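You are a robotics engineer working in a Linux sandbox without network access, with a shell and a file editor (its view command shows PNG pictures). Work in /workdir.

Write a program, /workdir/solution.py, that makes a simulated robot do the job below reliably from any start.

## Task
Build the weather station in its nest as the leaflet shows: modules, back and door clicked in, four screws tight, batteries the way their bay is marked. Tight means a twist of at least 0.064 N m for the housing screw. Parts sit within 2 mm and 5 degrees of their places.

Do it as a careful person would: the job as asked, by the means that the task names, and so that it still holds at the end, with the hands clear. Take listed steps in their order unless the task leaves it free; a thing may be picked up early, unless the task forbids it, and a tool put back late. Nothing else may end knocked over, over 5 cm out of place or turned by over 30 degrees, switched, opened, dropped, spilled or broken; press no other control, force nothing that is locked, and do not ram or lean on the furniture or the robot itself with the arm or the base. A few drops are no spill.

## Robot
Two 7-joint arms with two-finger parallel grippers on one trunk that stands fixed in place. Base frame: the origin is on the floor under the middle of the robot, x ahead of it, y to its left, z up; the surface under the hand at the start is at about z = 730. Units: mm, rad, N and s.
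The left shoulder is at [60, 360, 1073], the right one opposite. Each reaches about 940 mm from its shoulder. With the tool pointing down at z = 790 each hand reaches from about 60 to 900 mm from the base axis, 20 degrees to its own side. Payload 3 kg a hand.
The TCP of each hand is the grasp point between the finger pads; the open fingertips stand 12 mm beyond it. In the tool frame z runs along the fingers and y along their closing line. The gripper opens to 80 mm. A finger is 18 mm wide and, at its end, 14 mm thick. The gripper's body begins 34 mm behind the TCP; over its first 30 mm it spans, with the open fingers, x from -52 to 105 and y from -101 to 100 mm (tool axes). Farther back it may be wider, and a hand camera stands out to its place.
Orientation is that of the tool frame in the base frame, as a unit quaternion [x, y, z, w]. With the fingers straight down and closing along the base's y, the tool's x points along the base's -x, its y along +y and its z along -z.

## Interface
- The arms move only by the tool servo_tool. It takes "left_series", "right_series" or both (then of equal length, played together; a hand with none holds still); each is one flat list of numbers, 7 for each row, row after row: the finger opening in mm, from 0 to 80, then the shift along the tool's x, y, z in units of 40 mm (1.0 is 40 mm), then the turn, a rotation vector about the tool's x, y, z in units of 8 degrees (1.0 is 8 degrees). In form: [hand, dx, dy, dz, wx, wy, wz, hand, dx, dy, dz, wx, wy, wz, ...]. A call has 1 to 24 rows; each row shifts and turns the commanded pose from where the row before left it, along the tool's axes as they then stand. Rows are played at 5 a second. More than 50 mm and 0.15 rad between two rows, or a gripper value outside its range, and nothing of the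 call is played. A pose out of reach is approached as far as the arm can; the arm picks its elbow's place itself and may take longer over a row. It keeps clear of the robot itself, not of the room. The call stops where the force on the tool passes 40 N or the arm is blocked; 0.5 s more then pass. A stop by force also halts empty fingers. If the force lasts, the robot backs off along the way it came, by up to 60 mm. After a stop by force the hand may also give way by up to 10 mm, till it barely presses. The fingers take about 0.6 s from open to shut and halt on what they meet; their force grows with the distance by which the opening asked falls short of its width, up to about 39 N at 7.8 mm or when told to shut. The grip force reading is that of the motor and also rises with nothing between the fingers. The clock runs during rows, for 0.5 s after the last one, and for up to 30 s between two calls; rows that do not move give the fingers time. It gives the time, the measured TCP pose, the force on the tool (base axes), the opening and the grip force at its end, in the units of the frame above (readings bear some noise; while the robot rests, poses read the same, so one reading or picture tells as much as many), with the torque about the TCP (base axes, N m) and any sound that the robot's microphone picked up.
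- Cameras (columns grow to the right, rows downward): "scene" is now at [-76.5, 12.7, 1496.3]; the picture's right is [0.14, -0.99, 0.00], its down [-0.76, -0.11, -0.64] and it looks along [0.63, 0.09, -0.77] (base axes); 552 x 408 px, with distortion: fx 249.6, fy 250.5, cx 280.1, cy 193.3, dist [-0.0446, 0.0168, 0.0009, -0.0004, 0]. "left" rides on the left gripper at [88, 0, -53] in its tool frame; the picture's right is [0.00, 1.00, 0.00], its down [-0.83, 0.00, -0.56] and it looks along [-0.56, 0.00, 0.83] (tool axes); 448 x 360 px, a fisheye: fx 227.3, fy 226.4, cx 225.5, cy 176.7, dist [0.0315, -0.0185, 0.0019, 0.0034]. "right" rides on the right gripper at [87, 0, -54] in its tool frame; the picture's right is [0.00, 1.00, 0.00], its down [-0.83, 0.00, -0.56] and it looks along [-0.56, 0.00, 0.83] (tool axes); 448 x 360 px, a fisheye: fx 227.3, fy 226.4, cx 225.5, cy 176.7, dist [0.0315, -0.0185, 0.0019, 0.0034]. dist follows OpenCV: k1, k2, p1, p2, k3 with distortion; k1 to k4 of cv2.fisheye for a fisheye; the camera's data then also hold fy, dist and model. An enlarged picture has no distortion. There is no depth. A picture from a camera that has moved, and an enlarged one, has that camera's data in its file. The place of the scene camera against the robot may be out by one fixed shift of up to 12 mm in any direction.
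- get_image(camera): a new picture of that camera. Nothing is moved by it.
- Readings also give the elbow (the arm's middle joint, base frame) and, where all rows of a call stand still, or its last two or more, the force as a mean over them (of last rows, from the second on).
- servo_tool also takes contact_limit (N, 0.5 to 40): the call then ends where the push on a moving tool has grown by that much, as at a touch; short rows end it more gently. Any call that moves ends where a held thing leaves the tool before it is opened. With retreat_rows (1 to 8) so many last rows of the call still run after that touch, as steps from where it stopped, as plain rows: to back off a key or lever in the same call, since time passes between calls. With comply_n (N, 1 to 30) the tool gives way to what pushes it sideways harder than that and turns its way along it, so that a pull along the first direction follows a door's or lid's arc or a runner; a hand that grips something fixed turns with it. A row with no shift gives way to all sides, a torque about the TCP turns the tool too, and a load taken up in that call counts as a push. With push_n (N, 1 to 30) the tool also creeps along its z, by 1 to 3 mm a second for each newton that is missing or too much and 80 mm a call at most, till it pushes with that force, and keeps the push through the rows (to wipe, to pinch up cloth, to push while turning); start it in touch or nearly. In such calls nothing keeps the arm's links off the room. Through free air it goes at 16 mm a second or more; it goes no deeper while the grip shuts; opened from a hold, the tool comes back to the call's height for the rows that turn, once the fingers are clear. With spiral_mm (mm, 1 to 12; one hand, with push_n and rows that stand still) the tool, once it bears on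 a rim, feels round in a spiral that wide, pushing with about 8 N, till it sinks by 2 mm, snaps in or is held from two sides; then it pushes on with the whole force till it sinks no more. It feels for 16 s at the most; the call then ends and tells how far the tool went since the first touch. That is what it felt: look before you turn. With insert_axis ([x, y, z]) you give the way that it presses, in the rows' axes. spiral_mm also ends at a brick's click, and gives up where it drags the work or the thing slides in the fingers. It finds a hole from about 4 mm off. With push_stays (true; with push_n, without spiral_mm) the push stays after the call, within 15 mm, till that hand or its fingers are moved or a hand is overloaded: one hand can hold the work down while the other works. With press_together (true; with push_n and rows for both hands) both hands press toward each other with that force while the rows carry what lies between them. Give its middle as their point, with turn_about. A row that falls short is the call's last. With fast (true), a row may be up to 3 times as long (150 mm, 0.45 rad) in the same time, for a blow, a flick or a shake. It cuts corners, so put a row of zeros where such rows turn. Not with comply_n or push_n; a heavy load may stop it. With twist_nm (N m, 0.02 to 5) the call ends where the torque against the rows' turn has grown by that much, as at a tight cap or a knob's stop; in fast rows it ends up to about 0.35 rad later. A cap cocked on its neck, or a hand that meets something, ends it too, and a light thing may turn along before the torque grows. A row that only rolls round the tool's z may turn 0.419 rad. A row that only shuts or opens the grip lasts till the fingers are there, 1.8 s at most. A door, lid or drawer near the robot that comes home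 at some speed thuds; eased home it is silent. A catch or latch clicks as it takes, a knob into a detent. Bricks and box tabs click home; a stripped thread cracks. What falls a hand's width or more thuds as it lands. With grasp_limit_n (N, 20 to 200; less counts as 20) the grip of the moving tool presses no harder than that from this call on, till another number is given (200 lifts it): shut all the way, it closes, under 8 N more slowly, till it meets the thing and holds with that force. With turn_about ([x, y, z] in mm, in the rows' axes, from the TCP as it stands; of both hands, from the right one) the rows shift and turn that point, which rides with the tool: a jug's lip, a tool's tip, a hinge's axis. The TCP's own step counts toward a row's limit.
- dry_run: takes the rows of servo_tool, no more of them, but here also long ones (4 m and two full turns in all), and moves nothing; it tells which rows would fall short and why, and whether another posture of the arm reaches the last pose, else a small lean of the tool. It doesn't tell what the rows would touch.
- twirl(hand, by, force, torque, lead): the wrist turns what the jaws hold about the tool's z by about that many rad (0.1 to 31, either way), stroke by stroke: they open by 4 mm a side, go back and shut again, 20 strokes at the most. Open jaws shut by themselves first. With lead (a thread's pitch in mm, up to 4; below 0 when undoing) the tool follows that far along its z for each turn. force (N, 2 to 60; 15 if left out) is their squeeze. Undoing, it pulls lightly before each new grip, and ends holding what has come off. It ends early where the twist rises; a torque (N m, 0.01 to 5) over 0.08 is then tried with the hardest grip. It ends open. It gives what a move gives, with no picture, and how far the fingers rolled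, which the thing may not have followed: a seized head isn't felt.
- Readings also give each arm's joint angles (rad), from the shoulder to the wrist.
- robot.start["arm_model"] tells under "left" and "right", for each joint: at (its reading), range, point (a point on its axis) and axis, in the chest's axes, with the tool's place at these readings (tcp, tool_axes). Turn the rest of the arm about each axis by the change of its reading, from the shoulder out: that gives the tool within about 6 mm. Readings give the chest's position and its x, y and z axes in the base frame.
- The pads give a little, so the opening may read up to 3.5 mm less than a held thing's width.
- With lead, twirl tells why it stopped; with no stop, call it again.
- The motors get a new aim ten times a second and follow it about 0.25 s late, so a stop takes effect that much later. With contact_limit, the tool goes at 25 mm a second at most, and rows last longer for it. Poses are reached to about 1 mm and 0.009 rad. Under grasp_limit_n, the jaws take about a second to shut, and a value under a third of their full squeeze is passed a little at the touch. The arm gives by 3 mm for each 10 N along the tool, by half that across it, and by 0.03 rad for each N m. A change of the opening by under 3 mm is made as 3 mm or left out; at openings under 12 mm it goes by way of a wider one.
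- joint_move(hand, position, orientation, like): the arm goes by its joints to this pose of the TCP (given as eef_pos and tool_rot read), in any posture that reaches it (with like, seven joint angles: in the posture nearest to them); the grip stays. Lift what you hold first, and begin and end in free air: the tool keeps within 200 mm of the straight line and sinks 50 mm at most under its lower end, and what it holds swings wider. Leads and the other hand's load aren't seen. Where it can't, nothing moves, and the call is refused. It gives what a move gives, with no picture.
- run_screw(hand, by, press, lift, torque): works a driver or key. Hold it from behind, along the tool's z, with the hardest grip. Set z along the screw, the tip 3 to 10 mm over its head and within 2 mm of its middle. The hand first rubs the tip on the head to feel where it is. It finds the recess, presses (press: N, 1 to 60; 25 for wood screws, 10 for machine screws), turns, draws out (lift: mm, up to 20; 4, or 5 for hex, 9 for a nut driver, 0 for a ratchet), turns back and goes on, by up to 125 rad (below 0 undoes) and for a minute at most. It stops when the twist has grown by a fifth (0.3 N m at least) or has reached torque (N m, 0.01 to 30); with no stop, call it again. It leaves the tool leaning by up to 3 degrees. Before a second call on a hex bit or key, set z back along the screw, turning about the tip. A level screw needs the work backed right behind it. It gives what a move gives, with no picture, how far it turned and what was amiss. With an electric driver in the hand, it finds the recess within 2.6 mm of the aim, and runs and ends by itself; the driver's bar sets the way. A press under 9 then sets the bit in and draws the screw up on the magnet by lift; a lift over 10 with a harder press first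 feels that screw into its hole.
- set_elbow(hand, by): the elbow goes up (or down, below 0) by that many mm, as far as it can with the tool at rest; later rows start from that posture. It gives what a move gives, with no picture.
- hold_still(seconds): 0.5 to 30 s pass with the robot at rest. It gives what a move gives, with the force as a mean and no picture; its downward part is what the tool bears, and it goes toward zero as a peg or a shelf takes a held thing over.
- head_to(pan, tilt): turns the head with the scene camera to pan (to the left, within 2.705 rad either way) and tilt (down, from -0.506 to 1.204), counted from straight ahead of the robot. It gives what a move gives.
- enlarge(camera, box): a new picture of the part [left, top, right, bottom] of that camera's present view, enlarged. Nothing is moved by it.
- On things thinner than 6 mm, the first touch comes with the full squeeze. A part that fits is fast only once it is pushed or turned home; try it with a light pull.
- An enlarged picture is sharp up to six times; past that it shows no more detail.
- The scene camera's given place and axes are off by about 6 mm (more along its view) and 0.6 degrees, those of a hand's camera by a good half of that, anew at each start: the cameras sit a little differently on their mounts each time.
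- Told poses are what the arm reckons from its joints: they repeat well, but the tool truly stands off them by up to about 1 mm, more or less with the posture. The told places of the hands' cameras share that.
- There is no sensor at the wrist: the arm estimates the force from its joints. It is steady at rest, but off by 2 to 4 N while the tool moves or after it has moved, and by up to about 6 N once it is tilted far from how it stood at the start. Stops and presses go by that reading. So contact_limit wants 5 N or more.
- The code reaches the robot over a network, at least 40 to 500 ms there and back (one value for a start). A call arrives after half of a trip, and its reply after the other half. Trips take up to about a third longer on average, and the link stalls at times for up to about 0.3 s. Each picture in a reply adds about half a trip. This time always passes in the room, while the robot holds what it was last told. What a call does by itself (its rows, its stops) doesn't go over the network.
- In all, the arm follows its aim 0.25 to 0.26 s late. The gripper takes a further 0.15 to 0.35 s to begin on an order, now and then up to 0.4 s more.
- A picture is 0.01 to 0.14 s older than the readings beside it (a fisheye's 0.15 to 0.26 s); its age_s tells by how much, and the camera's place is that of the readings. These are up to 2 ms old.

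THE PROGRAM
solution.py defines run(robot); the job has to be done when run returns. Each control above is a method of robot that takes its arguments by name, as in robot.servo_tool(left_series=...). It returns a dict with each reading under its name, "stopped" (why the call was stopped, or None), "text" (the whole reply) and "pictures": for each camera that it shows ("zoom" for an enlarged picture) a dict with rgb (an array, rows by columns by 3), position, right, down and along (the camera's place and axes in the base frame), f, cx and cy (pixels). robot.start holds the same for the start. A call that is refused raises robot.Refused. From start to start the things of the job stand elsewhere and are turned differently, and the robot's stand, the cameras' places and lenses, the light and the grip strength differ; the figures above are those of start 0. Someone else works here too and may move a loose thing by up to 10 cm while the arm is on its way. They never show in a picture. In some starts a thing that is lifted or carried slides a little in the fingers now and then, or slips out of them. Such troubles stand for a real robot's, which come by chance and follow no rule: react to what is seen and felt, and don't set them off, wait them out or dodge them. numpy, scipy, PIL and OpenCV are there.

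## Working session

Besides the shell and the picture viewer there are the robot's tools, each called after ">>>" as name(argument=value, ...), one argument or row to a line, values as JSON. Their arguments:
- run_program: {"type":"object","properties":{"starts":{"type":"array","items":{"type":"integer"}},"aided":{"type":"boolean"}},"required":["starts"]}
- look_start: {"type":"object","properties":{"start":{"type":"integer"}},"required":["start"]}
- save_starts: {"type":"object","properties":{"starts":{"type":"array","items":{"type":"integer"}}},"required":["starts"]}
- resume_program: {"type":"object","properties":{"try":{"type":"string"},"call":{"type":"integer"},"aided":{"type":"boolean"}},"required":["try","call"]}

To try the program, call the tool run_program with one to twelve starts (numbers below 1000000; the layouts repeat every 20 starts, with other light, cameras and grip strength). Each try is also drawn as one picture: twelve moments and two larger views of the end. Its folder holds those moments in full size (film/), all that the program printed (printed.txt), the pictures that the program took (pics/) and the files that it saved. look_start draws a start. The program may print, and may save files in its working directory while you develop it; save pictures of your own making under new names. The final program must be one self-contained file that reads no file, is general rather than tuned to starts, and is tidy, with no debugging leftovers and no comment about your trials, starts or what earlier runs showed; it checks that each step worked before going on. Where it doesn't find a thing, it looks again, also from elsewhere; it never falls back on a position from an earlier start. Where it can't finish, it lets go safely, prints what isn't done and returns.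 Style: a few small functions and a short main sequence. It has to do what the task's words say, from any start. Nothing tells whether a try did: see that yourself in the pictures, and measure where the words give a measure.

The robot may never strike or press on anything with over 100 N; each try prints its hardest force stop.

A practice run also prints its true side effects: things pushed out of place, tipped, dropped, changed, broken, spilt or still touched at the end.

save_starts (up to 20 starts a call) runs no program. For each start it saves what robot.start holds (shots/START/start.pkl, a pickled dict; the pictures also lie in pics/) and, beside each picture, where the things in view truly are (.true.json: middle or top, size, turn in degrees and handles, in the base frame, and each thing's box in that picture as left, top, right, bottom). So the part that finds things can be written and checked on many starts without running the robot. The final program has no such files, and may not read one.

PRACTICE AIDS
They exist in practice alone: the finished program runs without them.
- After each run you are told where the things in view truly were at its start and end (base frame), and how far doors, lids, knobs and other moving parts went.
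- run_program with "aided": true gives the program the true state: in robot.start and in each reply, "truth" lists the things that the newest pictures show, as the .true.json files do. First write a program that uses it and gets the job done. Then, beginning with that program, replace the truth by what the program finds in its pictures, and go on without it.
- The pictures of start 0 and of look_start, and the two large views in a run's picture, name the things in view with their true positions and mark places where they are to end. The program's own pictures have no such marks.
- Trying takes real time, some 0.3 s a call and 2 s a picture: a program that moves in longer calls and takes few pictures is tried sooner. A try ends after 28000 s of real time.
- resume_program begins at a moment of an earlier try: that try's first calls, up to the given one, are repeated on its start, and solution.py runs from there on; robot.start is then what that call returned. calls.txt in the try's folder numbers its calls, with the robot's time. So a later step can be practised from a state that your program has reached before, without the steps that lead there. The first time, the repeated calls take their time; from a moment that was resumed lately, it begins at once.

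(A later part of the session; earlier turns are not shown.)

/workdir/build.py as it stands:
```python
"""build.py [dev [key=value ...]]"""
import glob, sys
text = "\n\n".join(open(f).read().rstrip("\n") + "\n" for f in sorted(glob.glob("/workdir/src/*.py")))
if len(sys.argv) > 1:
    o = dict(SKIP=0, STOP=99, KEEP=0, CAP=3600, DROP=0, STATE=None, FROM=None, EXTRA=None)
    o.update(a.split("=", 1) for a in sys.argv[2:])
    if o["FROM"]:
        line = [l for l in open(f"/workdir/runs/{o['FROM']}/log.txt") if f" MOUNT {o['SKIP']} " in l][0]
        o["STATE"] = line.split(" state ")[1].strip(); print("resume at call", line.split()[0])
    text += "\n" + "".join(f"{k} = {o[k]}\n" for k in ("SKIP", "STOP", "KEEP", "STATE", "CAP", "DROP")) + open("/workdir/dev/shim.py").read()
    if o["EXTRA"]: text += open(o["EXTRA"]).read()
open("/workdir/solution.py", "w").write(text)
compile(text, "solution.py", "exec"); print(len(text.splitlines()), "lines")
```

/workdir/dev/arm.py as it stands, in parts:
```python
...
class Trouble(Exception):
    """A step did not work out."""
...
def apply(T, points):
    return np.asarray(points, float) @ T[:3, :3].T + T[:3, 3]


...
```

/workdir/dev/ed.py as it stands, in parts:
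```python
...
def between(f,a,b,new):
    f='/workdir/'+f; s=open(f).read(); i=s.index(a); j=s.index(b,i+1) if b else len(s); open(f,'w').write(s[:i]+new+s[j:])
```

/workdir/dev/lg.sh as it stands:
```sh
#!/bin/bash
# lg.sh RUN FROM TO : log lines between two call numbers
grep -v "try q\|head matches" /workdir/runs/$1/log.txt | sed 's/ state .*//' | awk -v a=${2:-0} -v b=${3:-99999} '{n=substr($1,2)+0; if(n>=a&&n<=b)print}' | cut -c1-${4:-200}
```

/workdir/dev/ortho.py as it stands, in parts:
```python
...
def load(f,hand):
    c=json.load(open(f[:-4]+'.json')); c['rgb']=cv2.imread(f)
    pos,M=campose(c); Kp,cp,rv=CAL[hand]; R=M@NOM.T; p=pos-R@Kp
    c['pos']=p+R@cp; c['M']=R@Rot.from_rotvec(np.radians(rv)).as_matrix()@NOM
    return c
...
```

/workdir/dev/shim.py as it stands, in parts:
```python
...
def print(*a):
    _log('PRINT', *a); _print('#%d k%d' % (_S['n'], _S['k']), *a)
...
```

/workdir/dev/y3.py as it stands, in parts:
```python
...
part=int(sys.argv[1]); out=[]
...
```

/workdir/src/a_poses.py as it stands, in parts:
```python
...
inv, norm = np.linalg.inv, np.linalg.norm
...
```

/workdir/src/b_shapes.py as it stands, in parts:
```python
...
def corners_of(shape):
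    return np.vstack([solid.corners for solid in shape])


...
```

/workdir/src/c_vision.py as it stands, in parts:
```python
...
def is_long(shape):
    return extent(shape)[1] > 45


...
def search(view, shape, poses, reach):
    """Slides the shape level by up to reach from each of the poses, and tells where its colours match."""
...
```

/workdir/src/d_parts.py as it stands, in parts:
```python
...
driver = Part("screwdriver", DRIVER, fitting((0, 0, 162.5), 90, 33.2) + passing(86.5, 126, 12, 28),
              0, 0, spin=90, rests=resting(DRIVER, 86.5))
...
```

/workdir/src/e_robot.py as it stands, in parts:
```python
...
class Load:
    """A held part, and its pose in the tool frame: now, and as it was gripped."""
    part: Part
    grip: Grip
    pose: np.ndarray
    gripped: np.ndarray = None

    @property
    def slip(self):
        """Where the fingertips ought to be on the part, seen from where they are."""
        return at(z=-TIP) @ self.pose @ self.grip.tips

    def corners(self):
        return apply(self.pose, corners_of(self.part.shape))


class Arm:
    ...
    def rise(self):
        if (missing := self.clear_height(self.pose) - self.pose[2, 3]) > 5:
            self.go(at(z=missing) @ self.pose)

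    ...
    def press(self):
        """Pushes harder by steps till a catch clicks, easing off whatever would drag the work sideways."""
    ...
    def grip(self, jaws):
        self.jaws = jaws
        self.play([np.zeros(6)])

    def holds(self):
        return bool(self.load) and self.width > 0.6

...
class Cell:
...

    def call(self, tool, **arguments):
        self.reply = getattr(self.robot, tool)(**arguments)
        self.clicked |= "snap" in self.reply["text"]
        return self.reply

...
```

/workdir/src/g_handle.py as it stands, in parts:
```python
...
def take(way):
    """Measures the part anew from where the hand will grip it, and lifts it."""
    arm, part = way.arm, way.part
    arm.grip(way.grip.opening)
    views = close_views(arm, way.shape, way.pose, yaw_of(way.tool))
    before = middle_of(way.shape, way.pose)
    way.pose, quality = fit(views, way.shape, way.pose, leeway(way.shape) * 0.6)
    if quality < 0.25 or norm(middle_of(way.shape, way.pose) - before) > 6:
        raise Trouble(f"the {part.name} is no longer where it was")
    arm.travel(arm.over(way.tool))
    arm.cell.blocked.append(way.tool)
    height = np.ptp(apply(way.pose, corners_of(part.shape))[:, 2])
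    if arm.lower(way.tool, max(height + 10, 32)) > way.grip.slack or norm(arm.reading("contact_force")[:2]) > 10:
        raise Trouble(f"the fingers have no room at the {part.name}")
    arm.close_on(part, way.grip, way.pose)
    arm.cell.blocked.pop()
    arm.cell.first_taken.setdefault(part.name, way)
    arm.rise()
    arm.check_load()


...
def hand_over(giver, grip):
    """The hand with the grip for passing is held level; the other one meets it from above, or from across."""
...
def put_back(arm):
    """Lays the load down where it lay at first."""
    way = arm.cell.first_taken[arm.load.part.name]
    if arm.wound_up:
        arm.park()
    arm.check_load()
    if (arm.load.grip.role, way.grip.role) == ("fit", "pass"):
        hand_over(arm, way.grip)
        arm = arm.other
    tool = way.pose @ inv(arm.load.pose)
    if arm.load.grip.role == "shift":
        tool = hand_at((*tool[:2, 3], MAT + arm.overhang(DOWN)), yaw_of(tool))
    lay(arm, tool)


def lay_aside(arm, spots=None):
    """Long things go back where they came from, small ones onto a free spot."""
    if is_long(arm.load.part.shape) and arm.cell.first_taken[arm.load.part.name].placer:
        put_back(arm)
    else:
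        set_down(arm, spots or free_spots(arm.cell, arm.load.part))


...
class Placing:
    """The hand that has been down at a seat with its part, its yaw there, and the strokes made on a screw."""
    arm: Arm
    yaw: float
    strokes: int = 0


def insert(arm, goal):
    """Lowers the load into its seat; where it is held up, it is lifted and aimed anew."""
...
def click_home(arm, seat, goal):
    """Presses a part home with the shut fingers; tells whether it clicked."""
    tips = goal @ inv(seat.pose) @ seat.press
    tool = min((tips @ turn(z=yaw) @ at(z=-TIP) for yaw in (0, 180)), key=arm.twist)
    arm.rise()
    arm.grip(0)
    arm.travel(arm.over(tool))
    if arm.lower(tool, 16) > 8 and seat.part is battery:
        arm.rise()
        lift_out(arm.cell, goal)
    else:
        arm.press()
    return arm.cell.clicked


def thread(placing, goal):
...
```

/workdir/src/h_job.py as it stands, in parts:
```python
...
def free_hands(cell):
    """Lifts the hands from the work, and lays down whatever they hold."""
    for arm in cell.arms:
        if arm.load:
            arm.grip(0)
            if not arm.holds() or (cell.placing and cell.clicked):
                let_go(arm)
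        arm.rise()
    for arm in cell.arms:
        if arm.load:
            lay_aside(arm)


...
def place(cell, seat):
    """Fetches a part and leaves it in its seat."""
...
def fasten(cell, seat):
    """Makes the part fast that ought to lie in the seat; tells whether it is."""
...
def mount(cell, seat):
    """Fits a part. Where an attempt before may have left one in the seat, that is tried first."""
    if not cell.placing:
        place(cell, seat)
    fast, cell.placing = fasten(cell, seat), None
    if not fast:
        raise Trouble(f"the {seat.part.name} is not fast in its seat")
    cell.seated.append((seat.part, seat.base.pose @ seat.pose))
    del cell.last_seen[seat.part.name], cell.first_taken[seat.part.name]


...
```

```bash
cd /workdir && cat > dev/pressstat.py <<'E'
import glob,re,sys
K=int(sys.argv[1])
for f in sorted(glob.glob('runs/07*/log.txt')+glob.glob('runs/065*/log.txt')):
    k=None; out=[]; last=None
    for l in open(f):
        m=re.search(r'MOUNT (\d+) ',l)
        if m: k=int(m[1])
        if k==K:
            m=re.search(r'lower \w+ left (-?[\d.]+) err \[(.*?)\] \[.*?\] \[(.*?)\].* yaw(\S+)',l)
            if m: last=m
            m=re.search(r'servo_tool (\w+) (\d*) \[(.*?)\] F \[(.*?)\]',l)
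            if m and last:
                gz=float(last[3].split()[2])-float(last[2].split()[2])
                if not out: out.append('%s yaw%s left %s |'%(m[1],last[4],last[1]))
                out.append('%s:%.1f%s'%(m[2],float(m[3].split(',')[2])-gz,'*' if 'snap' in l else ''))
    if out: print(f[5:17],' '.join(out)[:150])
E
python3 dev/pressstat.py 5; sed -n 536,544p runs/071_start716/calls.txt
```

```text
065_start512 right yaw90 left 3.0 | 8:3.0 14:2.5 20:1.7*
065_start515 right yaw89 left 2.7 | 8:2.9 14:2.6 20:1.9*
065_start516 right yaw90 left 3.1 | 8:3.9 14:3.3 20:3.1 25:2.9 30:2.6 30:2.0*
065_start519 right yaw90 left 3.3 | 8:3.1 14:2.9 20:2.7 25:1.9*
065_start521 right yaw90 left 3.5 | 8:3.4 14:2.9 20:2.7 25:2.5 30:1.6*
065_start524 right yaw90 left 3.6 | 8:3.5 14:3.3 20:3.1 25:2.3*
065_start526 right yaw89 left 3.2 | 8:2.8 14:2.6 20:2.4 25:2.2 30:1.2*
070_start600 right yaw90 left 3.0 | 8:3.1 14:2.7 20:2.8 25:2.2*
070_start601 right yaw89 left 3.2 | 8:2.8 14:2.6 20:1.8*
070_start603 left yaw-90 left 2.7 | 8:2.9 14:2.7 20:2.5 25:2.3 30:1.8*
070_start604 right yaw90 left 2.9 | 8:2.7 14:2.5 20:1.9*
070_start605 right yaw90 left 3.1 | 8:3.8 14:3.6 20:2.4*
070_start606 right yaw90 left 3.0 | 8:3.1 14:2.9 20:2.7 25:2.1*
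070_start607 right yaw90 left 3.0 | 8:3.2 14:3.1 20:2.9 25:2.7 30:1.6*
070_start609 right yaw90 left 2.9 | 8:2.7 14:2.5 20:2.3 25:1.1*
070_start610 right yaw90 left 3.2 | 8:2.7 14:2.4 20:2.2 25:1.7*
070_start613 right yaw90 left 3.1 | 8:2.7 14:2.5 20:2.2 25:2.4 30:1.5*
070_start617 left yaw-90 left 3.1 | 8:3.0 14:2.5 20:2.2 25:1.4*
070_start618 left yaw-90 left 3.1 | 8:2.4 14:2.1 20:1.9 25:1.3*
071_start700 right yaw90 left 3.2 | 8:3.0 14:2.6 20:2.5 25:1.9*
071_start702 right yaw90 left 3.4 | 8:3.3 14:2.5 20:2.2 25:2.0*
071_start703 right yaw90 left 2.9 | 8:2.3 14:2.0 20:1.8 25:1.5 30:1.1*
071_start708 left yaw-90 left 3.5 | 8:2.9 14:2.6 20:2.4 25:1.7*
071_start711 left yaw-90 left 3.0 | 8:2.7 14:2.8 20:2.6 25:2.4 30:1.9*
071_start712 right yaw90 left 2.8 | 8:2.6 14:2.4 20:2.2 25:1.1*
071_start713 right yaw90 left 3.3 | 8:4.0 14:3.7 20:3.4 25:3.2 30:2.6*
071_start714 right yaw90 left 3.1 | 8:3.4 14:3.2 20:3.0 25:2.3*
071_start715 right yaw90 left 3.3 | 8:3.2 14:2.9 20:2.2*
071_start716 right yaw90 left 2.9 | 8:3.4 14:2.7 20:2.5 25:2.3 30:2.2 30:2.2 :5.4*
071_start718 left yaw-90 left 3.3 | 8:3.2 14:3.0 20:2.6 25:1.8*
071_start719 right yaw91 left 2.2 | 8:2.0 14:1.7 20:1.5 25:1.2 30:1.0*
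536 773.1 s servo_tool
537 775.2 s servo_tool
538 777.2 s servo_tool
539 779.2 s servo_tool
540 781.3 s servo_tool
541 782.5 s servo_tool
542 783.7 s servo_tool
543 788.4 s servo_tool
544 792.2 s servo_tool
```

```bash
cd /workdir && python3 - <<'E'
import sys; sys.path.insert(0,'dev'); from ed import *
sub('src/g_handle.py','''    """Presses a part home with the shut fingers; tells whether it clicked."""''','''    """Presses a part home with the shut fingers; tells whether it clicked, which it may do only as they leave."""''')
sub('src/g_handle.py','''    else:
        arm.press()
    return arm.cell.clicked''','''    else:
        arm.press()
        arm.rise()
    return arm.cell.clicked''')
sub('src/g_handle.py','''    arm.cell.blocked.pop()
''','''    arm.cell.blocked.pop()
    if arm.cell.latched:
        raise Trouble(f"the {part.name} has clicked in after all")
''')
sub('src/g_handle.py','''    strokes: int = 0
''','''    strokes: int = 0
    failed: bool = False
''')
sub('src/e_robot.py','''    def call(self, tool, **arguments):''','''    @property
    def latched(self):
        """Whether a catch has clicked since the part in work was last brought to its seat."""
        return bool(self.placing) and self.clicked

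    def call(self, tool, **arguments):''')
sub('src/h_job.py','if not arm.holds() or (cell.placing and cell.clicked):','if not arm.holds() or cell.latched:')
between('src/h_job.py','    if not cell.placing:\n','    cell.seated.append','''    if not cell.placing or (cell.placing.failed and not cell.latched):
        place(cell, seat)
    if not fasten(cell, seat):
        cell.placing.failed, cell.clicked = True, False
        raise Trouble(f"the {seat.part.name} is not fast in its seat")
    cell.placing = None
''')
E
sed -n 30,68p src/h_job.py; grep -n "placing" src/*.py | grep -v placing_tool | cut -c1-140; awk 'length>120{print FILENAME": "FNR}' src/*.py; cat dev/x_placed.py
```

```text
def place(cell, seat):
    """Fetches a part and leaves it in its seat."""
    part, goal = seat.part, cell.station @ seat.base.pose @ seat.pose
    way = choose(cell, part, [goal])
    goal = locate(way.placer, seat, yaw_of(planned_tool(way.placer, way, goal)))
    fetch(way)
    (slant_in if part is battery else insert)(way.placer, goal)
    way.placer.release()
    cell.last_seen[part.name] = Sighting(part.shape, goal, score=part is not screw)


def fasten(cell, seat):
    """Makes the part fast that ought to lie in the seat; tells whether it is."""
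    goal = cell.station @ seat.base.pose @ seat.pose
    if seat.part is screw:
        return thread(cell.placing, goal)
    if seat.press is None:
        return settle(cell.placing, seat.part, goal)
    return cell.clicked or click_home(cell.placing.arm, seat, goal)


def mount(cell, seat):
    """Fits a part. Where an attempt before may have left one in the seat, that is tried first."""
    if not cell.placing or (cell.placing.failed and not cell.latched):
        place(cell, seat)
    if not fasten(cell, seat):
        cell.placing.failed, cell.clicked = True, False
        raise Trouble(f"the {seat.part.name} is not fast in its seat")
    cell.placing = None
    cell.seated.append((seat.part, seat.base.pose @ seat.pose))
    del cell.last_seen[seat.part.name], cell.first_taken[seat.part.name]


def drive(arm, seat, aside, turned):
    """Sets the bit on a screw and turns it; gives why that ended, if it did before all turns were made.

    The dark bit is first measured beside the station, where the bench is bright."""
    beside = arm.cell.station @ at(-85, seat.pose[1, 3])
    yaw = arm.easy_yaw(beside) + 30 + turned
src/e_robot.py:290:        self.robot, self.clicked, self.wary, self.placing = robot, False, False, None
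src/e_robot.py:300:        return bool(self.placing) and self.clicked
src/g_handle.py:289:        cell.placing = Placing(arm, yaw_of(tool))
src/g_handle.py:328:def thread(placing, goal):
src/g_handle.py:330:    arm, tool = placing.arm, hand_at(goal[:3, 3] + (14.5 + TIP) * UP, placing.yaw)
src/g_handle.py:335:    while placing.strokes < 6:
src/g_handle.py:341:        placing.strokes += 1
src/g_handle.py:347:def settle(placing, part, goal):
src/g_handle.py:351:    arm, shape = placing.arm, part.shape
src/g_handle.py:355:        views = close_views(arm, shape, goal, placing.yaw)
src/h_job.py:45:        return thread(cell.placing, goal)
src/h_job.py:47:        return settle(cell.placing, seat.part, goal)
src/h_job.py:48:    return cell.clicked or click_home(cell.placing.arm, seat, goal)
src/h_job.py:53:    if not cell.placing or (cell.placing.failed and not cell.latched):
src/h_job.py:56:        cell.placing.failed, cell.clicked = True, False
src/h_job.py:58:    cell.placing = None

_place = place
def place(cell, seat):
    if _S.get('placed'): return _place(cell, seat)
    _S['placed'] = True
    goal = cell.station @ seat.base.pose @ seat.pose
    arm = min(cell.arms, key=lambda arm: norm((arm.pose - goal)[:2, 3]))
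    cell.placing = Placing(arm, yaw_of(arm.pose)); cell.first_taken[seat.part.name] = None
    cell.last_seen[seat.part.name] = Sighting(seat.part.shape, goal, 1)
```

```bash
cd /workdir && dev/lg.sh 071_start715 1225 1345 200 | grep -v "hand matches" | head -30; echo ----; dev/lg.sh 071_start713 1150 1200 200 | grep -v "hand matches" | head -16; echo ---; dev/lg.sh 071_start718 1055 1100 200 | grep -v "hand matches" | head -14; echo ---; dev/lg.sh 071_start703 1255 1290 200 | grep -v "hand matches" | head
```

```text
#1230 2435s   lower left left 3.6 err [0.5 0.1 3.7] [0.  0.2 0. ] [543.9 -48.7 913.8] lean[-0.5  0.1] yaw-85 F [0.8, 0.2, 4.2]
#1243 2463s   identify right DRIVER s0.18 q0.66 [546.9 -38.4 744.2] lean[-86.9  -3.6] yaw-163.4 TRUE d=[-0.2  0.9 -3.5] yaw-87.0 tilt0
#1243 2463s  TAKE screwdriver pass right pitch 0 placer left twist 5 stretch 579 open 39 cost 7.9 crowd 0.28
#1252 2480s   fit take DRIVER q0.70 moved [ 0.5  0.  -1.8] [ 1.5 -1.4  0.2] [547.9 -38.1 739.9] lean[-85.5  -4. ] yaw-164.5 TRUE d=[ 0.2  1.  -5.3] yaw-87.0 tilt0
#1267 2504s   lower right left 10.9 err [ 0.1  0.3 11.1] [ 0.1 -0.2 -0.2] [539.5  87.7 761.1] lean[ 0.1 -0.2] yaw93 F [1.6, 0.2, 4.4]
#1267 2504s PRINT Trying again: the fingers have no room at the screwdriver.
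#1279 2529s   identify left DRIVER s0.00 q0.57 [548.2 -38.7 743.3] lean[-86.5  -4.2] yaw-165.8 TRUE d=[ 0.3  0.5 -3.7] yaw-87.0 tilt0
#1279 2529s   identify left DRIVER s0.26 q0.57 [548.4 -38.7 743. ] lean[-86.4  -4.3] yaw-169.3 TRUE d=[ 0.4  0.4 -3.8] yaw-87.0 tilt0
#1279 2529s  TAKE screwdriver pass right pitch 0 placer left twist 5 stretch 579 open 39 cost 11.9 crowd 0.38
#1289 2553s   fit take DRIVER q0.64 moved [-0.4  0.3 -0.6] [ 0.6 -1.3 -0.3] [547.4 -38.4 741.8] lean[-86.   -3.8] yaw-167.3 TRUE d=[-0.1  0.8 -4.3] yaw-87.0 tilt0
#1303 2574s   lower right left 10.4 err [-0.9  0.4 10.7] [ 0.1 -0.1  0.3] [538.8  87.5 761.3] lean[ 0.1 -0.1] yaw93 F [0.3, -0.5, 2.0]
#1303 2574s PRINT Trying again: the fingers have no room at the screwdriver.
#1315 2600s   identify left DRIVER s0.00 q0.68 [547.6 -38.4 744. ] lean[-86.6  -4.1] yaw-168.6 TRUE d=[-0.2  0.8 -3.1] yaw-87.0 tilt0
#1315 2600s   identify left DRIVER s0.25 q0.68 [547.6 -38.4 744. ] lean[-86.6  -4.1] yaw-169.6 TRUE d=[-0.2  0.8 -3.2] yaw-87.0 tilt0
#1317 2606s  TAKE screwdriver shift left pitch 0 placer None twist 16 stretch 460 open 42 cost 13.9 crowd 0.39
#1326 2623s   fit take DRIVER q0.68 moved [ 0.1 -0.1 -0.3] [-0.1  0.7 -0.1] [547.5 -38.5 743.8] lean[-86.6  -3.9] yaw-167.9 TRUE d=[-0.1  0.7 -3.4] yaw-87.0 tilt0
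#1340 2645s   lower left left 11.3 err [ 0.2  0.  11.7] [-0.   0.2  0.1] [540.  127.6 761. ] lean[-0.   0.2] yaw-87 F [2.4, 1.7, 9.0]
#1341 2647s   gripped left screwdriver shift w 32.6 slip [ 0.1  0.  11.7] [-0. -0.  0.]
#1343 2649s   fit check_load DRIVER q0.79 moved [-0.4 -0.3  0.5] [-0.   0.5  0.4]
#1343 2649s     slip [-0.2  0.1 11.6] [-0.   0.4  0.4] w 32.6 TRUE d=[ 0.7  1.2 -4.2] yaw-88.0 tilt0
----
#1151 1839s   fit check_load DRIVER q0.59 moved [ 0.3  0.2 -0. ] [-0.2  1.8 -0.1]
#1151 1839s     slip [-1.8 -0.  -0.2] [-0.2  1.6 -0.1] w 32.2 TRUE d=[-1.2  2.2  0.2] yaw-59.0 tilt88
#1155 1845s   fit locate BACK q0.85 moved [-0.3 -0.1  1.2] [ 0.1 -0.   0.2] [569.3 124.2 757.4] lean[ 0.3 -0.1] yaw0.0 TRUE d=[0.3 0.1 1.4] yaw-90.0 tilt0
#1157 1848s   lower left left 0.5 err [-0.3 -1.3  0.5] [ 0.1 -0.1  0.2] [598.3  24.2 966.7] lean[ 0.1 -0.1] yaw-53 F [0.1, 2.9, 0.5]
#1158 1898s     run_screw left  [595.7, 27.4, 956.7] F [0.7, 1.6, 2.3] T [-0.3, -0.13, 0.09] turned: 9.18 | stopped: the twist has grown
#1158 1898s   DROVE [ 28. -96.] aside 0 0 tip in tool axes [-2.8 -5.1  2.4] the twist has grown true [597.0, 28.0, 777.0]
#1162 1903s   fit check_load DRIVER q0.50 moved [1.  0.2 1.5] [-0.4  4.1  0.1]
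#1162 1903s     slip [-3.5 -0.2  1.5] [-0.4  3.8  0.1] w 31.8 TRUE d=[-1.4  0.9 -0.9] yaw-8.0 tilt90
#1166 1909s   fit locate BACK q0.59 moved [ 0.6 -0.1 -1.2] [0.  0.1 0. ] [569.9 124.  756.2] lean[0.4 0. ] yaw0.0 TRUE d=[0.9 0.  0.2] yaw-90.0 tilt0
#1168 1911s   lower left left -0.1 err [-0.4  0.7 -0.1] [-0.1 -0.1 -0. ] [557.2 225.8 967.4] lean[-0.1 -0.1] yaw-32 F [-0.7, 1.5, 1.2]
#1169 1968s     run_screw left  [552.0, 229.6, 956.5] F [0.8, 2.9, 0.9] T [-0.35, -0.01, -0.08] turned: 9.425 | stopped: the twist has grown
#1169 1968s   DROVE [-18. 106.] aside 0 0 tip in tool axes [-4.6 -3.1  4.1] the twist has grown true [552.0, 230.0, 777.0]
#1173 1971s   fit check_load DRIVER q0.58 moved [ 5.3  0.7 -1.3] [-0.6  4.9  0.2]
#1173 1971s     slip [ 0.   0.1 -1.2] [-0.6  4.6  0.2] w 31.8 TRUE d=[-3.2  2.1  1.8] yaw126.0 tilt91
#1173 1971s PRINT Trying again: the screwdriver has slid in the fingers.
#1176 1976s   fit check_load DRIVER q0.84 moved [ 5.   0.7 -1.2] [-0.6  4.8  0.1]
---
#1055 1866s   fit check_load DRIVER q0.59 moved [0.3 0.5 7.1] [-0.6  2.3  0.1]
#1055 1866s     slip [-1.8 -0.2  7.6] [-0.6  2.1  0.1] w 31.4 TRUE d=[-2.3  2.   1.1] yaw-50.0 tilt88
#1059 1873s   fit locate BACK q0.83 moved [-0.3  0.1  0.1] [ 0.1  0.  -0.2] [668.  125.6 756.2] lean[ 0.3 -0.1] yaw-0.1 TRUE d=[-0.  -0.4  0.2] yaw-90.0 tilt0
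#1061 1877s   lower left left 0.5 err [-0.4  0.2  0.5] [ 0.1 -0.  -0.1] [697.1  25.5 973.4] lean[ 0.1 -0. ] yaw-47 F [0.5, -2.2, -0.9]
#1062 1927s     run_screw left  [695.4, 27.5, 965.1] F [1.0, -2.9, 0.0] T [0.46, -0.06, 0.25] turned: 8.674 | stopped: the twist has grown
#1062 1927s   DROVE [ 28. -96.] aside 0 0 tip in tool axes [-2.3 -2.5  0.8] the twist has grown true [696.0, 30.0, 777.0]
#1066 1932s   fit check_load DRIVER q0.58 moved [1.4 0.3 7.5] [-0.5  3.5  0.1]
#1066 1932s     slip [-1.9 -0.2  8.1] [-0.5  3.3  0.1] w 31.1 TRUE d=[-2.2  1.2  0.8] yaw13.0 tilt90
#1070 1939s   fit locate BACK q0.56 moved [ 0.2  0.4 -0.6] [0.  0.1 0.1] [668.2 126.  755.6] lean[ 0.3 -0.1] yaw0.0 TRUE d=[ 0.2  0.  -0.4] yaw-90.0 tilt0
#1072 1942s   lower left left -0.3 err [ 1.2 -0.6 -0.3] [ 0.1  0.2 -0.1] [657.3 226.7 973.2] lean[0.1 0.2] yaw-29 F [0.6, -2.8, -0.4]
#1073 1995s     run_screw left  [648.3, 230.7, 965.2] F [-0.9, -4.5, -0.5] T [0.66, -0.12, 0.3] turned: 9.18 | stopped: the twist has grown
#1073 1995s   DROVE [-18. 106.] aside 0 0 tip in tool axes [-0.5 -3.9  1.4] the twist has grown true [650.0, 232.0, 777.0]
#1077 2000s   fit check_load DRIVER q0.60 moved [2.4 0.2 9.6] [-0.2  4.5  0. ]
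#1077 2000s     slip [-2.  -0.  10.3] [-0.2  4.3  0. ] w 31.1 TRUE d=[-2.6  1.6  0.6] yaw137.0 tilt91
---
#1256 1984s   fit locate BACK q0.71 moved [ 0.6 -0.4  0.5] [-0.1 -0.   0. ] [618.6 -75.1 756. ] lean[ 0.2 -0. ] yaw-0.8 TRUE d=[ 0.6 -0.1 -0. ] yaw-91.0 tilt0
#1256 1984s  TAKE battery fit right pitch 0 placer right twist 52 stretch 451 open 24 cost 15.1 crowd 1.00
#1261 1990s   fit take BATTERY q0.92 moved [-0.6  0.8  1.9] [5.6 0.2 1.2] [ 581.  -304.   745.2] lean[87.4 21.3] yaw14.4 TRUE d=[ 0.  -0.4  0.2] yaw-76.0 tilt0
#1273 2004s   lower right left -0.3 err [-0.1 -0.3 -0.3] [ 0.2  0.3 -0. ] [ 580.9 -304.3  755.1] lean[0.2 0.3] yaw104 F [0.1, 1.4, 0.7]
#1275 2006s PRINT Trying again: the battery was not gripped.
#1276 2008s MOUNT 12 battery
#1282 2016s   identify right BATTERY s0.34 q0.78 [ 585.8 -357.   744.6] lean[86.5 20.9] yaw18.0 TRUE d=[-0.1 -1.3 -0.4] yaw-76.0 tilt43
#1282 2016s   identify right BATTERY s0.16 q0.77 [ 585.8 -357.   744.6] lean[86.6 21. ] yaw9.6 TRUE d=[-0.1 -1.3 -0.3] yaw-76.0 tilt43
#1286 2024s   fit locate BACK q0.86 moved [0.1 0.  0. ] [-0.1 -0.1  0.1] [618.8 -75.2 756. ] lean[ 0.1 -0.1] yaw-0.7 TRUE d=[ 0.8 -0.1 -0. ] yaw-91.0 tilt0
#1286 2024s  TAKE battery fit right pitch 0 placer right twist 58 stretch 452 open 24 cost 0.6 crowd 0.00
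```

```bash
cd /workdir && grep -n "TAKE screwdriver\|gripped.*screwdriver\|identify.*DRIVER\|heard: thud\|PRINT" runs/071_start715/log.txt | cut -c1-170; dev/lg.sh 071_start715 1030 1140 190 | grep "lower\|DRIVER"; dev/lg.sh 071_start715 1343 1470 190 | grep "lower"; ls runs/071_start715 | grep DRIVER | tr '\n' ' '
```

```text
272:#667 1102s   identify right DRIVER s0.35 q0.67 [ 517.4 -160.1  743.8] lean[-86.8   0.6] yaw-170.9 TRUE d=[ 0.1  1.2 -3.5] yaw-90.0 tilt0
420:#1082 1987s   identify right DRIVER s0.00 q0.66 [ 517.4 -160.1  744.2] lean[-86.9   0.7] yaw-163.1 TRUE d=[ 0.2  1.2 -3.4] yaw-90.0 tilt0
439:#1082 1987s   identify right DRIVER s0.28 q0.66 [ 517.4 -160.1  744.1] lean[-86.9   0.7] yaw-163.3 TRUE d=[ 0.2  1.2 -3.4] yaw-90.0 tilt0
440:#1084 1995s  TAKE screwdriver pass right pitch 0 placer None twist 10 stretch 485 open 39 cost 3.9 crowd 0.00
443:#1109 2036s   gripped right screwdriver pass w 27.2 slip [ 0.1  0.  -0. ] [-0.  0.  0.]
452:#1130 2072s   identify right DRIVER s0.00 q0.67 [ 512.1 -195.2  744.4] lean[-84.2  21.8] yaw174.0 TRUE d=[ 0.4  0.9 -3.3] yaw-104.0 tilt0
456:#1130 2072s   identify right DRIVER s0.34 q0.67 [ 512.1 -195.2  744.4] lean[-84.2  21.8] yaw173.9 TRUE d=[ 0.4  0.9 -3.3] yaw-104.0 tilt0
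457:#1130 2072s  TAKE screwdriver pass right pitch 0 placer left twist 0 stretch 487 open 39 cost 0.7 crowd 0.00
460:#1155 2111s   gripped right screwdriver pass w 27.2 slip [ 0.4  0.  -0.2] [-0.  -0.2  0. ]
465:#1169 2139s   gripped left screwdriver fit w 31.3 slip [0.8 0.  0.6] [ 0. -0.  0.]
556:#1243 2463s   identify right DRIVER s0.18 q0.66 [546.9 -38.4 744.2] lean[-86.9  -3.6] yaw-163.4 TRUE d=[-0.2  0.9 -3.5] yaw-87.0 tilt0
557:#1243 2463s  TAKE screwdriver pass right pitch 0 placer left twist 5 stretch 579 open 39 cost 7.9 crowd 0.28
560:#1267 2504s PRINT Trying again: the fingers have no room at the screwdriver.
565:#1279 2529s   identify left DRIVER s0.00 q0.57 [548.2 -38.7 743.3] lean[-86.5  -4.2] yaw-165.8 TRUE d=[ 0.3  0.5 -3.7] yaw-87.0 tilt0
593:#1279 2529s   identify left DRIVER s0.26 q0.57 [548.4 -38.7 743. ] lean[-86.4  -4.3] yaw-169.3 TRUE d=[ 0.4  0.4 -3.8] yaw-87.0 tilt0
594:#1279 2529s  TAKE screwdriver pass right pitch 0 placer left twist 5 stretch 579 open 39 cost 11.9 crowd 0.38
597:#1303 2574s PRINT Trying again: the fingers have no room at the screwdriver.
602:#1315 2600s   identify left DRIVER s0.00 q0.68 [547.6 -38.4 744. ] lean[-86.6  -4.1] yaw-168.6 TRUE d=[-0.2  0.8 -3.1] yaw-87.0 tilt0
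606:#1315 2600s   identify left DRIVER s0.25 q0.68 [547.6 -38.4 744. ] lean[-86.6  -4.1] yaw-169.6 TRUE d=[-0.2  0.8 -3.2] yaw-87.0 tilt0
607:#1317 2606s  TAKE screwdriver shift left pitch 0 placer None twist 16 stretch 460 open 42 cost 13.9 crowd 0.39
610:#1341 2647s   gripped left screwdriver shift w 32.6 slip [ 0.1  0.  11.7] [-0. -0.  0.]
619:#1363 2690s   identify right DRIVER s0.00 q0.72 [ 553.7 -215.2  743.5] lean[-86.5  -5.2] yaw-165.8 TRUE d=[ 0.6  1.  -3.6] yaw-86.0 tilt0
623:#1363 2690s   identify right DRIVER s0.33 q0.71 [ 553.6 -215.2  743.9] lean[-86.6  -5.2] yaw-166.6 TRUE d=[ 0.6  1.  -3.4] yaw-86.0 tilt0
624:#1363 2690s  TAKE screwdriver pass right pitch 0 placer left twist 20 stretch 480 open 39 cost 0.6 crowd 0.00
627:#1388 2730s   gripped right screwdriver pass w 27.5 slip [0.  0.  0.1] [-0.   0.2  0. ]
649:#1412 2775s   identify right DRIVER s0.00 q0.68 [ 519.4 -159.4  743.8] lean[-86.8  -1.1] yaw-168.0 TRUE d=[ 0.1  1.  -3.5] yaw-89.0 tilt0
653:#1412 2775s   identify right DRIVER s0.31 q0.68 [ 519.4 -159.4  743.8] lean[-86.8  -1.1] yaw-168.4 TRUE d=[ 0.   1.  -3.5] yaw-89.0 tilt0
756:#1658 3192s PRINT The weather station is built.
757:#1659 3197s PRINT real 3229 s, cpu 155 s, sim 3197 s
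#1037 1876s   lower left left 1.8 err [-0.2  0.   2.1] [ 0.2 -0.1  0.1] [686.2 131.5 797.7] lean[ 0.2 -0.2] yaw-90 F [0.8, 1.2, 1.9]
#1082 1987s   identify right DRIVER s0.00 q0.66 [ 517.4 -160.1  744.2] lean[-86.9   0.7] yaw-163.1 TRUE d=[ 0.2  1.2 -3.4] yaw-90.0 tilt0
#1082 1987s   identify right DRIVER s0.28 q0.66 [ 517.4 -160.1  744.1] lean[-86.9   0.7] yaw-163.3 TRUE d=[ 0.2  1.2 -3.4] yaw-90.0 tilt0
#1093 2012s   fit take DRIVER q0.69 moved [ 0.   0.  -0.2] [ 0.4 -4.5 -0.1] [ 517.7 -160.1  743.2] lean[-86.5   0.4] yaw-167.4 TRUE d=[ 0.2  1.3 -3.6] yaw-90.0 tilt0
#1108 2035s   lower right left -0.1 err [ 0.8  0.  -0.1] [ 0.1  0.1 -0.3] [516.4 -34.3 751.1] lean[0.1 0.1] yaw90 F [0.3, -0.4, 1.1]
#1111 2038s   fit check_load DRIVER q0.71 moved [-0.2 -0.6  0.3] [-0.   0.2 -0.6]
#1118 2050s   lower right left -0.1 err [-0.1 -0.6 -0.1] [-0.   0.  -0.3] [542.5 -73.9 751.2] lean[ 0.2 -0. ] yaw75 F [0.9, -0.2, 0.1]
#1130 2072s   identify right DRIVER s0.00 q0.67 [ 512.1 -195.2  744.4] lean[-84.2  21.8] yaw174.0 TRUE d=[ 0.4  0.9 -3.3] yaw-104.0 tilt0
#1130 2072s   identify right DRIVER s0.34 q0.67 [ 512.1 -195.2  744.4] lean[-84.2  21.8] yaw173.9 TRUE d=[ 0.4  0.9 -3.3] yaw-104.0 tilt0
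#1139 2087s   fit take DRIVER q0.71 moved [ 0.2 -0.2 -0.6] [1.1 2.3 0.1] [ 512.2 -195.3  743. ] lean[-83.8  21.7] yaw176.4 TRUE d=[ 0.6  0.8 -3.9] yaw-104.0 tilt0
#1350 2662s   lower left left 0.4 err [-0.1  0.   0.4] [-0.4 -0.2 -0.3] [543.3 -48.8 760.8] lean[-0.8 -0.2] yaw-86 F [-0.6, 0.3, 3.8]
#1387 2729s   lower right left 0.0 err [-0.3  0.1  0. ] [ 0.  -0.2 -0.2] [543.8 -89.6 751.1] lean[ 0.  -0.2] yaw94 F [0.2, -0.3, 1.7]
#1400 2752s   lower right left 6.0 err [ 0.1 -0.1  6.4] [-0.  -0.2 -0.1] [518.2 -34.5 756.4] lean[ 0.3 12.7] yaw90 F [1.1, -1.8, 0.2]
#1453 2847s   lower right left -0.7 err [ 0.2  0.3 -0.7] [-0.5  0.1  0.4] [ 695.1 -179.9  754.7] lean[-0.5  0.1] yaw-175 F [0.4, -0.3, 2.2]
#1465 2867s   lower right left -0.1 err [ 0.   0.6 -0.1] [ 0.  -0.1 -0.1] [659.   93.5 794. ] lean[ 7.2 -0.3] yaw90 F [1.1, -0.4, 0.6]
f0667_identify_DRIVER.jpg f1082_identify_DRIVER.jpg f1093_take_DRIVER.jpg f1111_check_load_DRIVER.jpg f1130_identify_DRIVER.jpg f1139_take_DRIVER.jpg f1157_check_load_DRIVER.jpg f1177_check_load_DRIVER.jpg f1188_check_load_DRIVER.jpg f1199_check_load_DRIVER.jpg f1210_check_load_DRIVER.jpg f1243_identify_DRIVER.jpg f1252_take_DRIVER.jpg f1279_identify_DRIVER.jpg f1289_take_DRIVER.jpg f1315_identify_DRIVER.jpg f1326_take_DRIVER.jpg f1343_check_load_DRIVER.jpg f1363_identify_DRIVER.jpg f1372_take_DRIVER.jpg f1390_check_load_DRIVER.jpg f1393_check_load_DRIVER.jpg f1412_identify_DRIVER.jpg 
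```

```bash
cd /workdir && python3 - <<'E'
import sys; sys.path.insert(0,'dev'); from ed import *
sub('src/e_robot.py','''    def corners(self):
        return apply(self.pose, corners_of(self.part.shape))
''','''    @property
    def on_end(self):
        """Whether it is held so that it would topple if it were set down."""
        return self.part is driver and self.grip.role == "fit"

    def corners(self):
        return apply(self.pose, corners_of(self.part.shape))
''')
sub('src/g_handle.py','''    if (arm.load.grip.role, way.grip.role) == ("fit", "pass"):
        hand_over(arm, way.grip)
        arm = arm.other
    tool = way.pose @ inv(arm.load.pose)
    if arm.load.grip.role == "shift":
''','''    if arm.load.on_end:
        hand_over(arm, driver.grips[-1])
        arm = arm.other
    tool = way.pose @ inv(arm.load.pose)
    if arm.load.grip.role != "fit":
''')
sub('src/g_handle.py','''    """Long things go back where they came from, small ones onto a free spot."""
    if is_long(arm.load.part.shape) and arm.cell.first_taken[arm.load.part.name].placer:
''','''    """Long things go back where they came from, if they lay well there; others go onto a free spot."""
    if arm.load.on_end or (is_long(arm.load.part.shape) and arm.cell.first_taken[arm.load.part.name].placer):
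''')
E
sed -n '/^def put_back/,/^def bring_over/p' src/g_handle.py; for r in runs/071*; do awk '/gripped .* screwdriver pass/{n++} n>=2 && /lower/ && !done {print FILENAME, $0; done=1}' $r/log.txt | cut -c10-190; done
```

```text
def put_back(arm):
    """Lays the load down where it lay at first."""
    way = arm.cell.first_taken[arm.load.part.name]
    if arm.wound_up:
        arm.park()
    arm.check_load()
    if arm.load.on_end:
        hand_over(arm, driver.grips[-1])
        arm = arm.other
    tool = way.pose @ inv(arm.load.pose)
    if arm.load.grip.role != "fit":
        tool = hand_at((*tool[:2, 3], MAT + arm.overhang(DOWN)), yaw_of(tool))
    lay(arm, tool)


def lay_aside(arm, spots=None):
    """Long things go back where they came from, if they lay well there; others go onto a free spot."""
    if arm.load.on_end or (is_long(arm.load.part.shape) and arm.cell.first_taken[arm.load.part.name].placer):
        put_back(arm)
    else:
        set_down(arm, spots or free_spots(arm.cell, arm.load.part))


def bring_over(arm, goal):
start700/log.txt #1145 2035s   lower right left 4.4 err [0.2 0.6 4.6] [-0.   0.  -0.4] [418.6  16.5 755.3] lean[ 0.2 10.4] yaw90 F [-2.3, -0.1, 7.4]
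start702/log.txt #1415 2276s   lower right left 5.4 err [-0.4 -0.1  5.5] [ 0.  -0.1 -0. ] [367.6 -34.9 755.4] lean[ 0.1 10.5] yaw90 F [-0.8, -0.1, 1.7]
start703/log.txt #1221 1938s   lower right left 5.3 err [0.1 0.3 5.5] [-0.2 -0.5 -0. ] [ 467.8 -134.4  755.9] lean[ 0.1 10.9] yaw90 F [0.1, 2.0, 0.5]
start708/log.txt #1241 2146s   lower right left 4.6 err [0.3 0.4 4.8] [ 0.  -0.1 -0.1] [ 517.7 -134.   755.2] lean[ 0.4 10. ] yaw90 F [1.2, 2.4, 3.4]
start711/log.txt #1320 2384s   lower right left 5.9 err [-0.2  0.2  6.1] [ 0.2 -0.2 -0.3] [468.2  15.7 755.5] lean[0.5 9.3] yaw90 F [-2.5, -1.3, 1.9]
start712/log.txt #1207 1830s   lower right left 4.1 err [-0.2 -0.1  4.4] [-0.1 -0.2  0.3] [367.4 -35.4 754.9] lean[0.1 9.7] yaw91 F [0.3, -0.2, 4.8]
start713/log.txt #1201 2019s   lower right left 4.4 err [0.6 0.4 4.6] [ 0.2 -0.2  0. ] [418.7  65.4 754.2] lean[-0.   9.4] yaw90 F [0.9, 0.5, 4.8]
start714/log.txt #1210 1858s   lower right left 8.1 err [-0.1 -0.2  8.2] [-0.3 -0.2  0.4] [418.4 -33.9 756.8] lean[ 0.5 13.8] yaw91 F [-0.8, -0.9, 1.0]
start715/log.txt #1168 2137s   lower left left 0.3 err [ 0.3 -0.5  0.3] [ 0.  -0.1  0.2] [569.1 -15.6 978.5] lean[3.9 0.2] yaw-90 F [-0.3, -0.2, 3.7]
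start718/log.txt #1102 2047s   lower right left 5.6 err [-0.1  0.1  5.7] [ 0.2 -0.3  0.4] [517.7  64.7 754.9] lean[0.8 9.1] yaw91 F [-1.4, 1.6, 0.4]
start719/log.txt #1253 1822s   lower right left 3.5 err [-0.1 -0.   3.8] [-0.1 -0.2 -0.4] [468.1 -85.3 754.2] lean[-0.4  8.4] yaw90 F [-2.8, -2.8, 5.3]
```

```bash
cd /workdir && awk 'length>120{print FILENAME": "FNR}' src/*.py; python3 build.py dev CAP=5000; python3 -m pyflakes solution.py 2>/dev/null | head
```

```text
1870 lines
```

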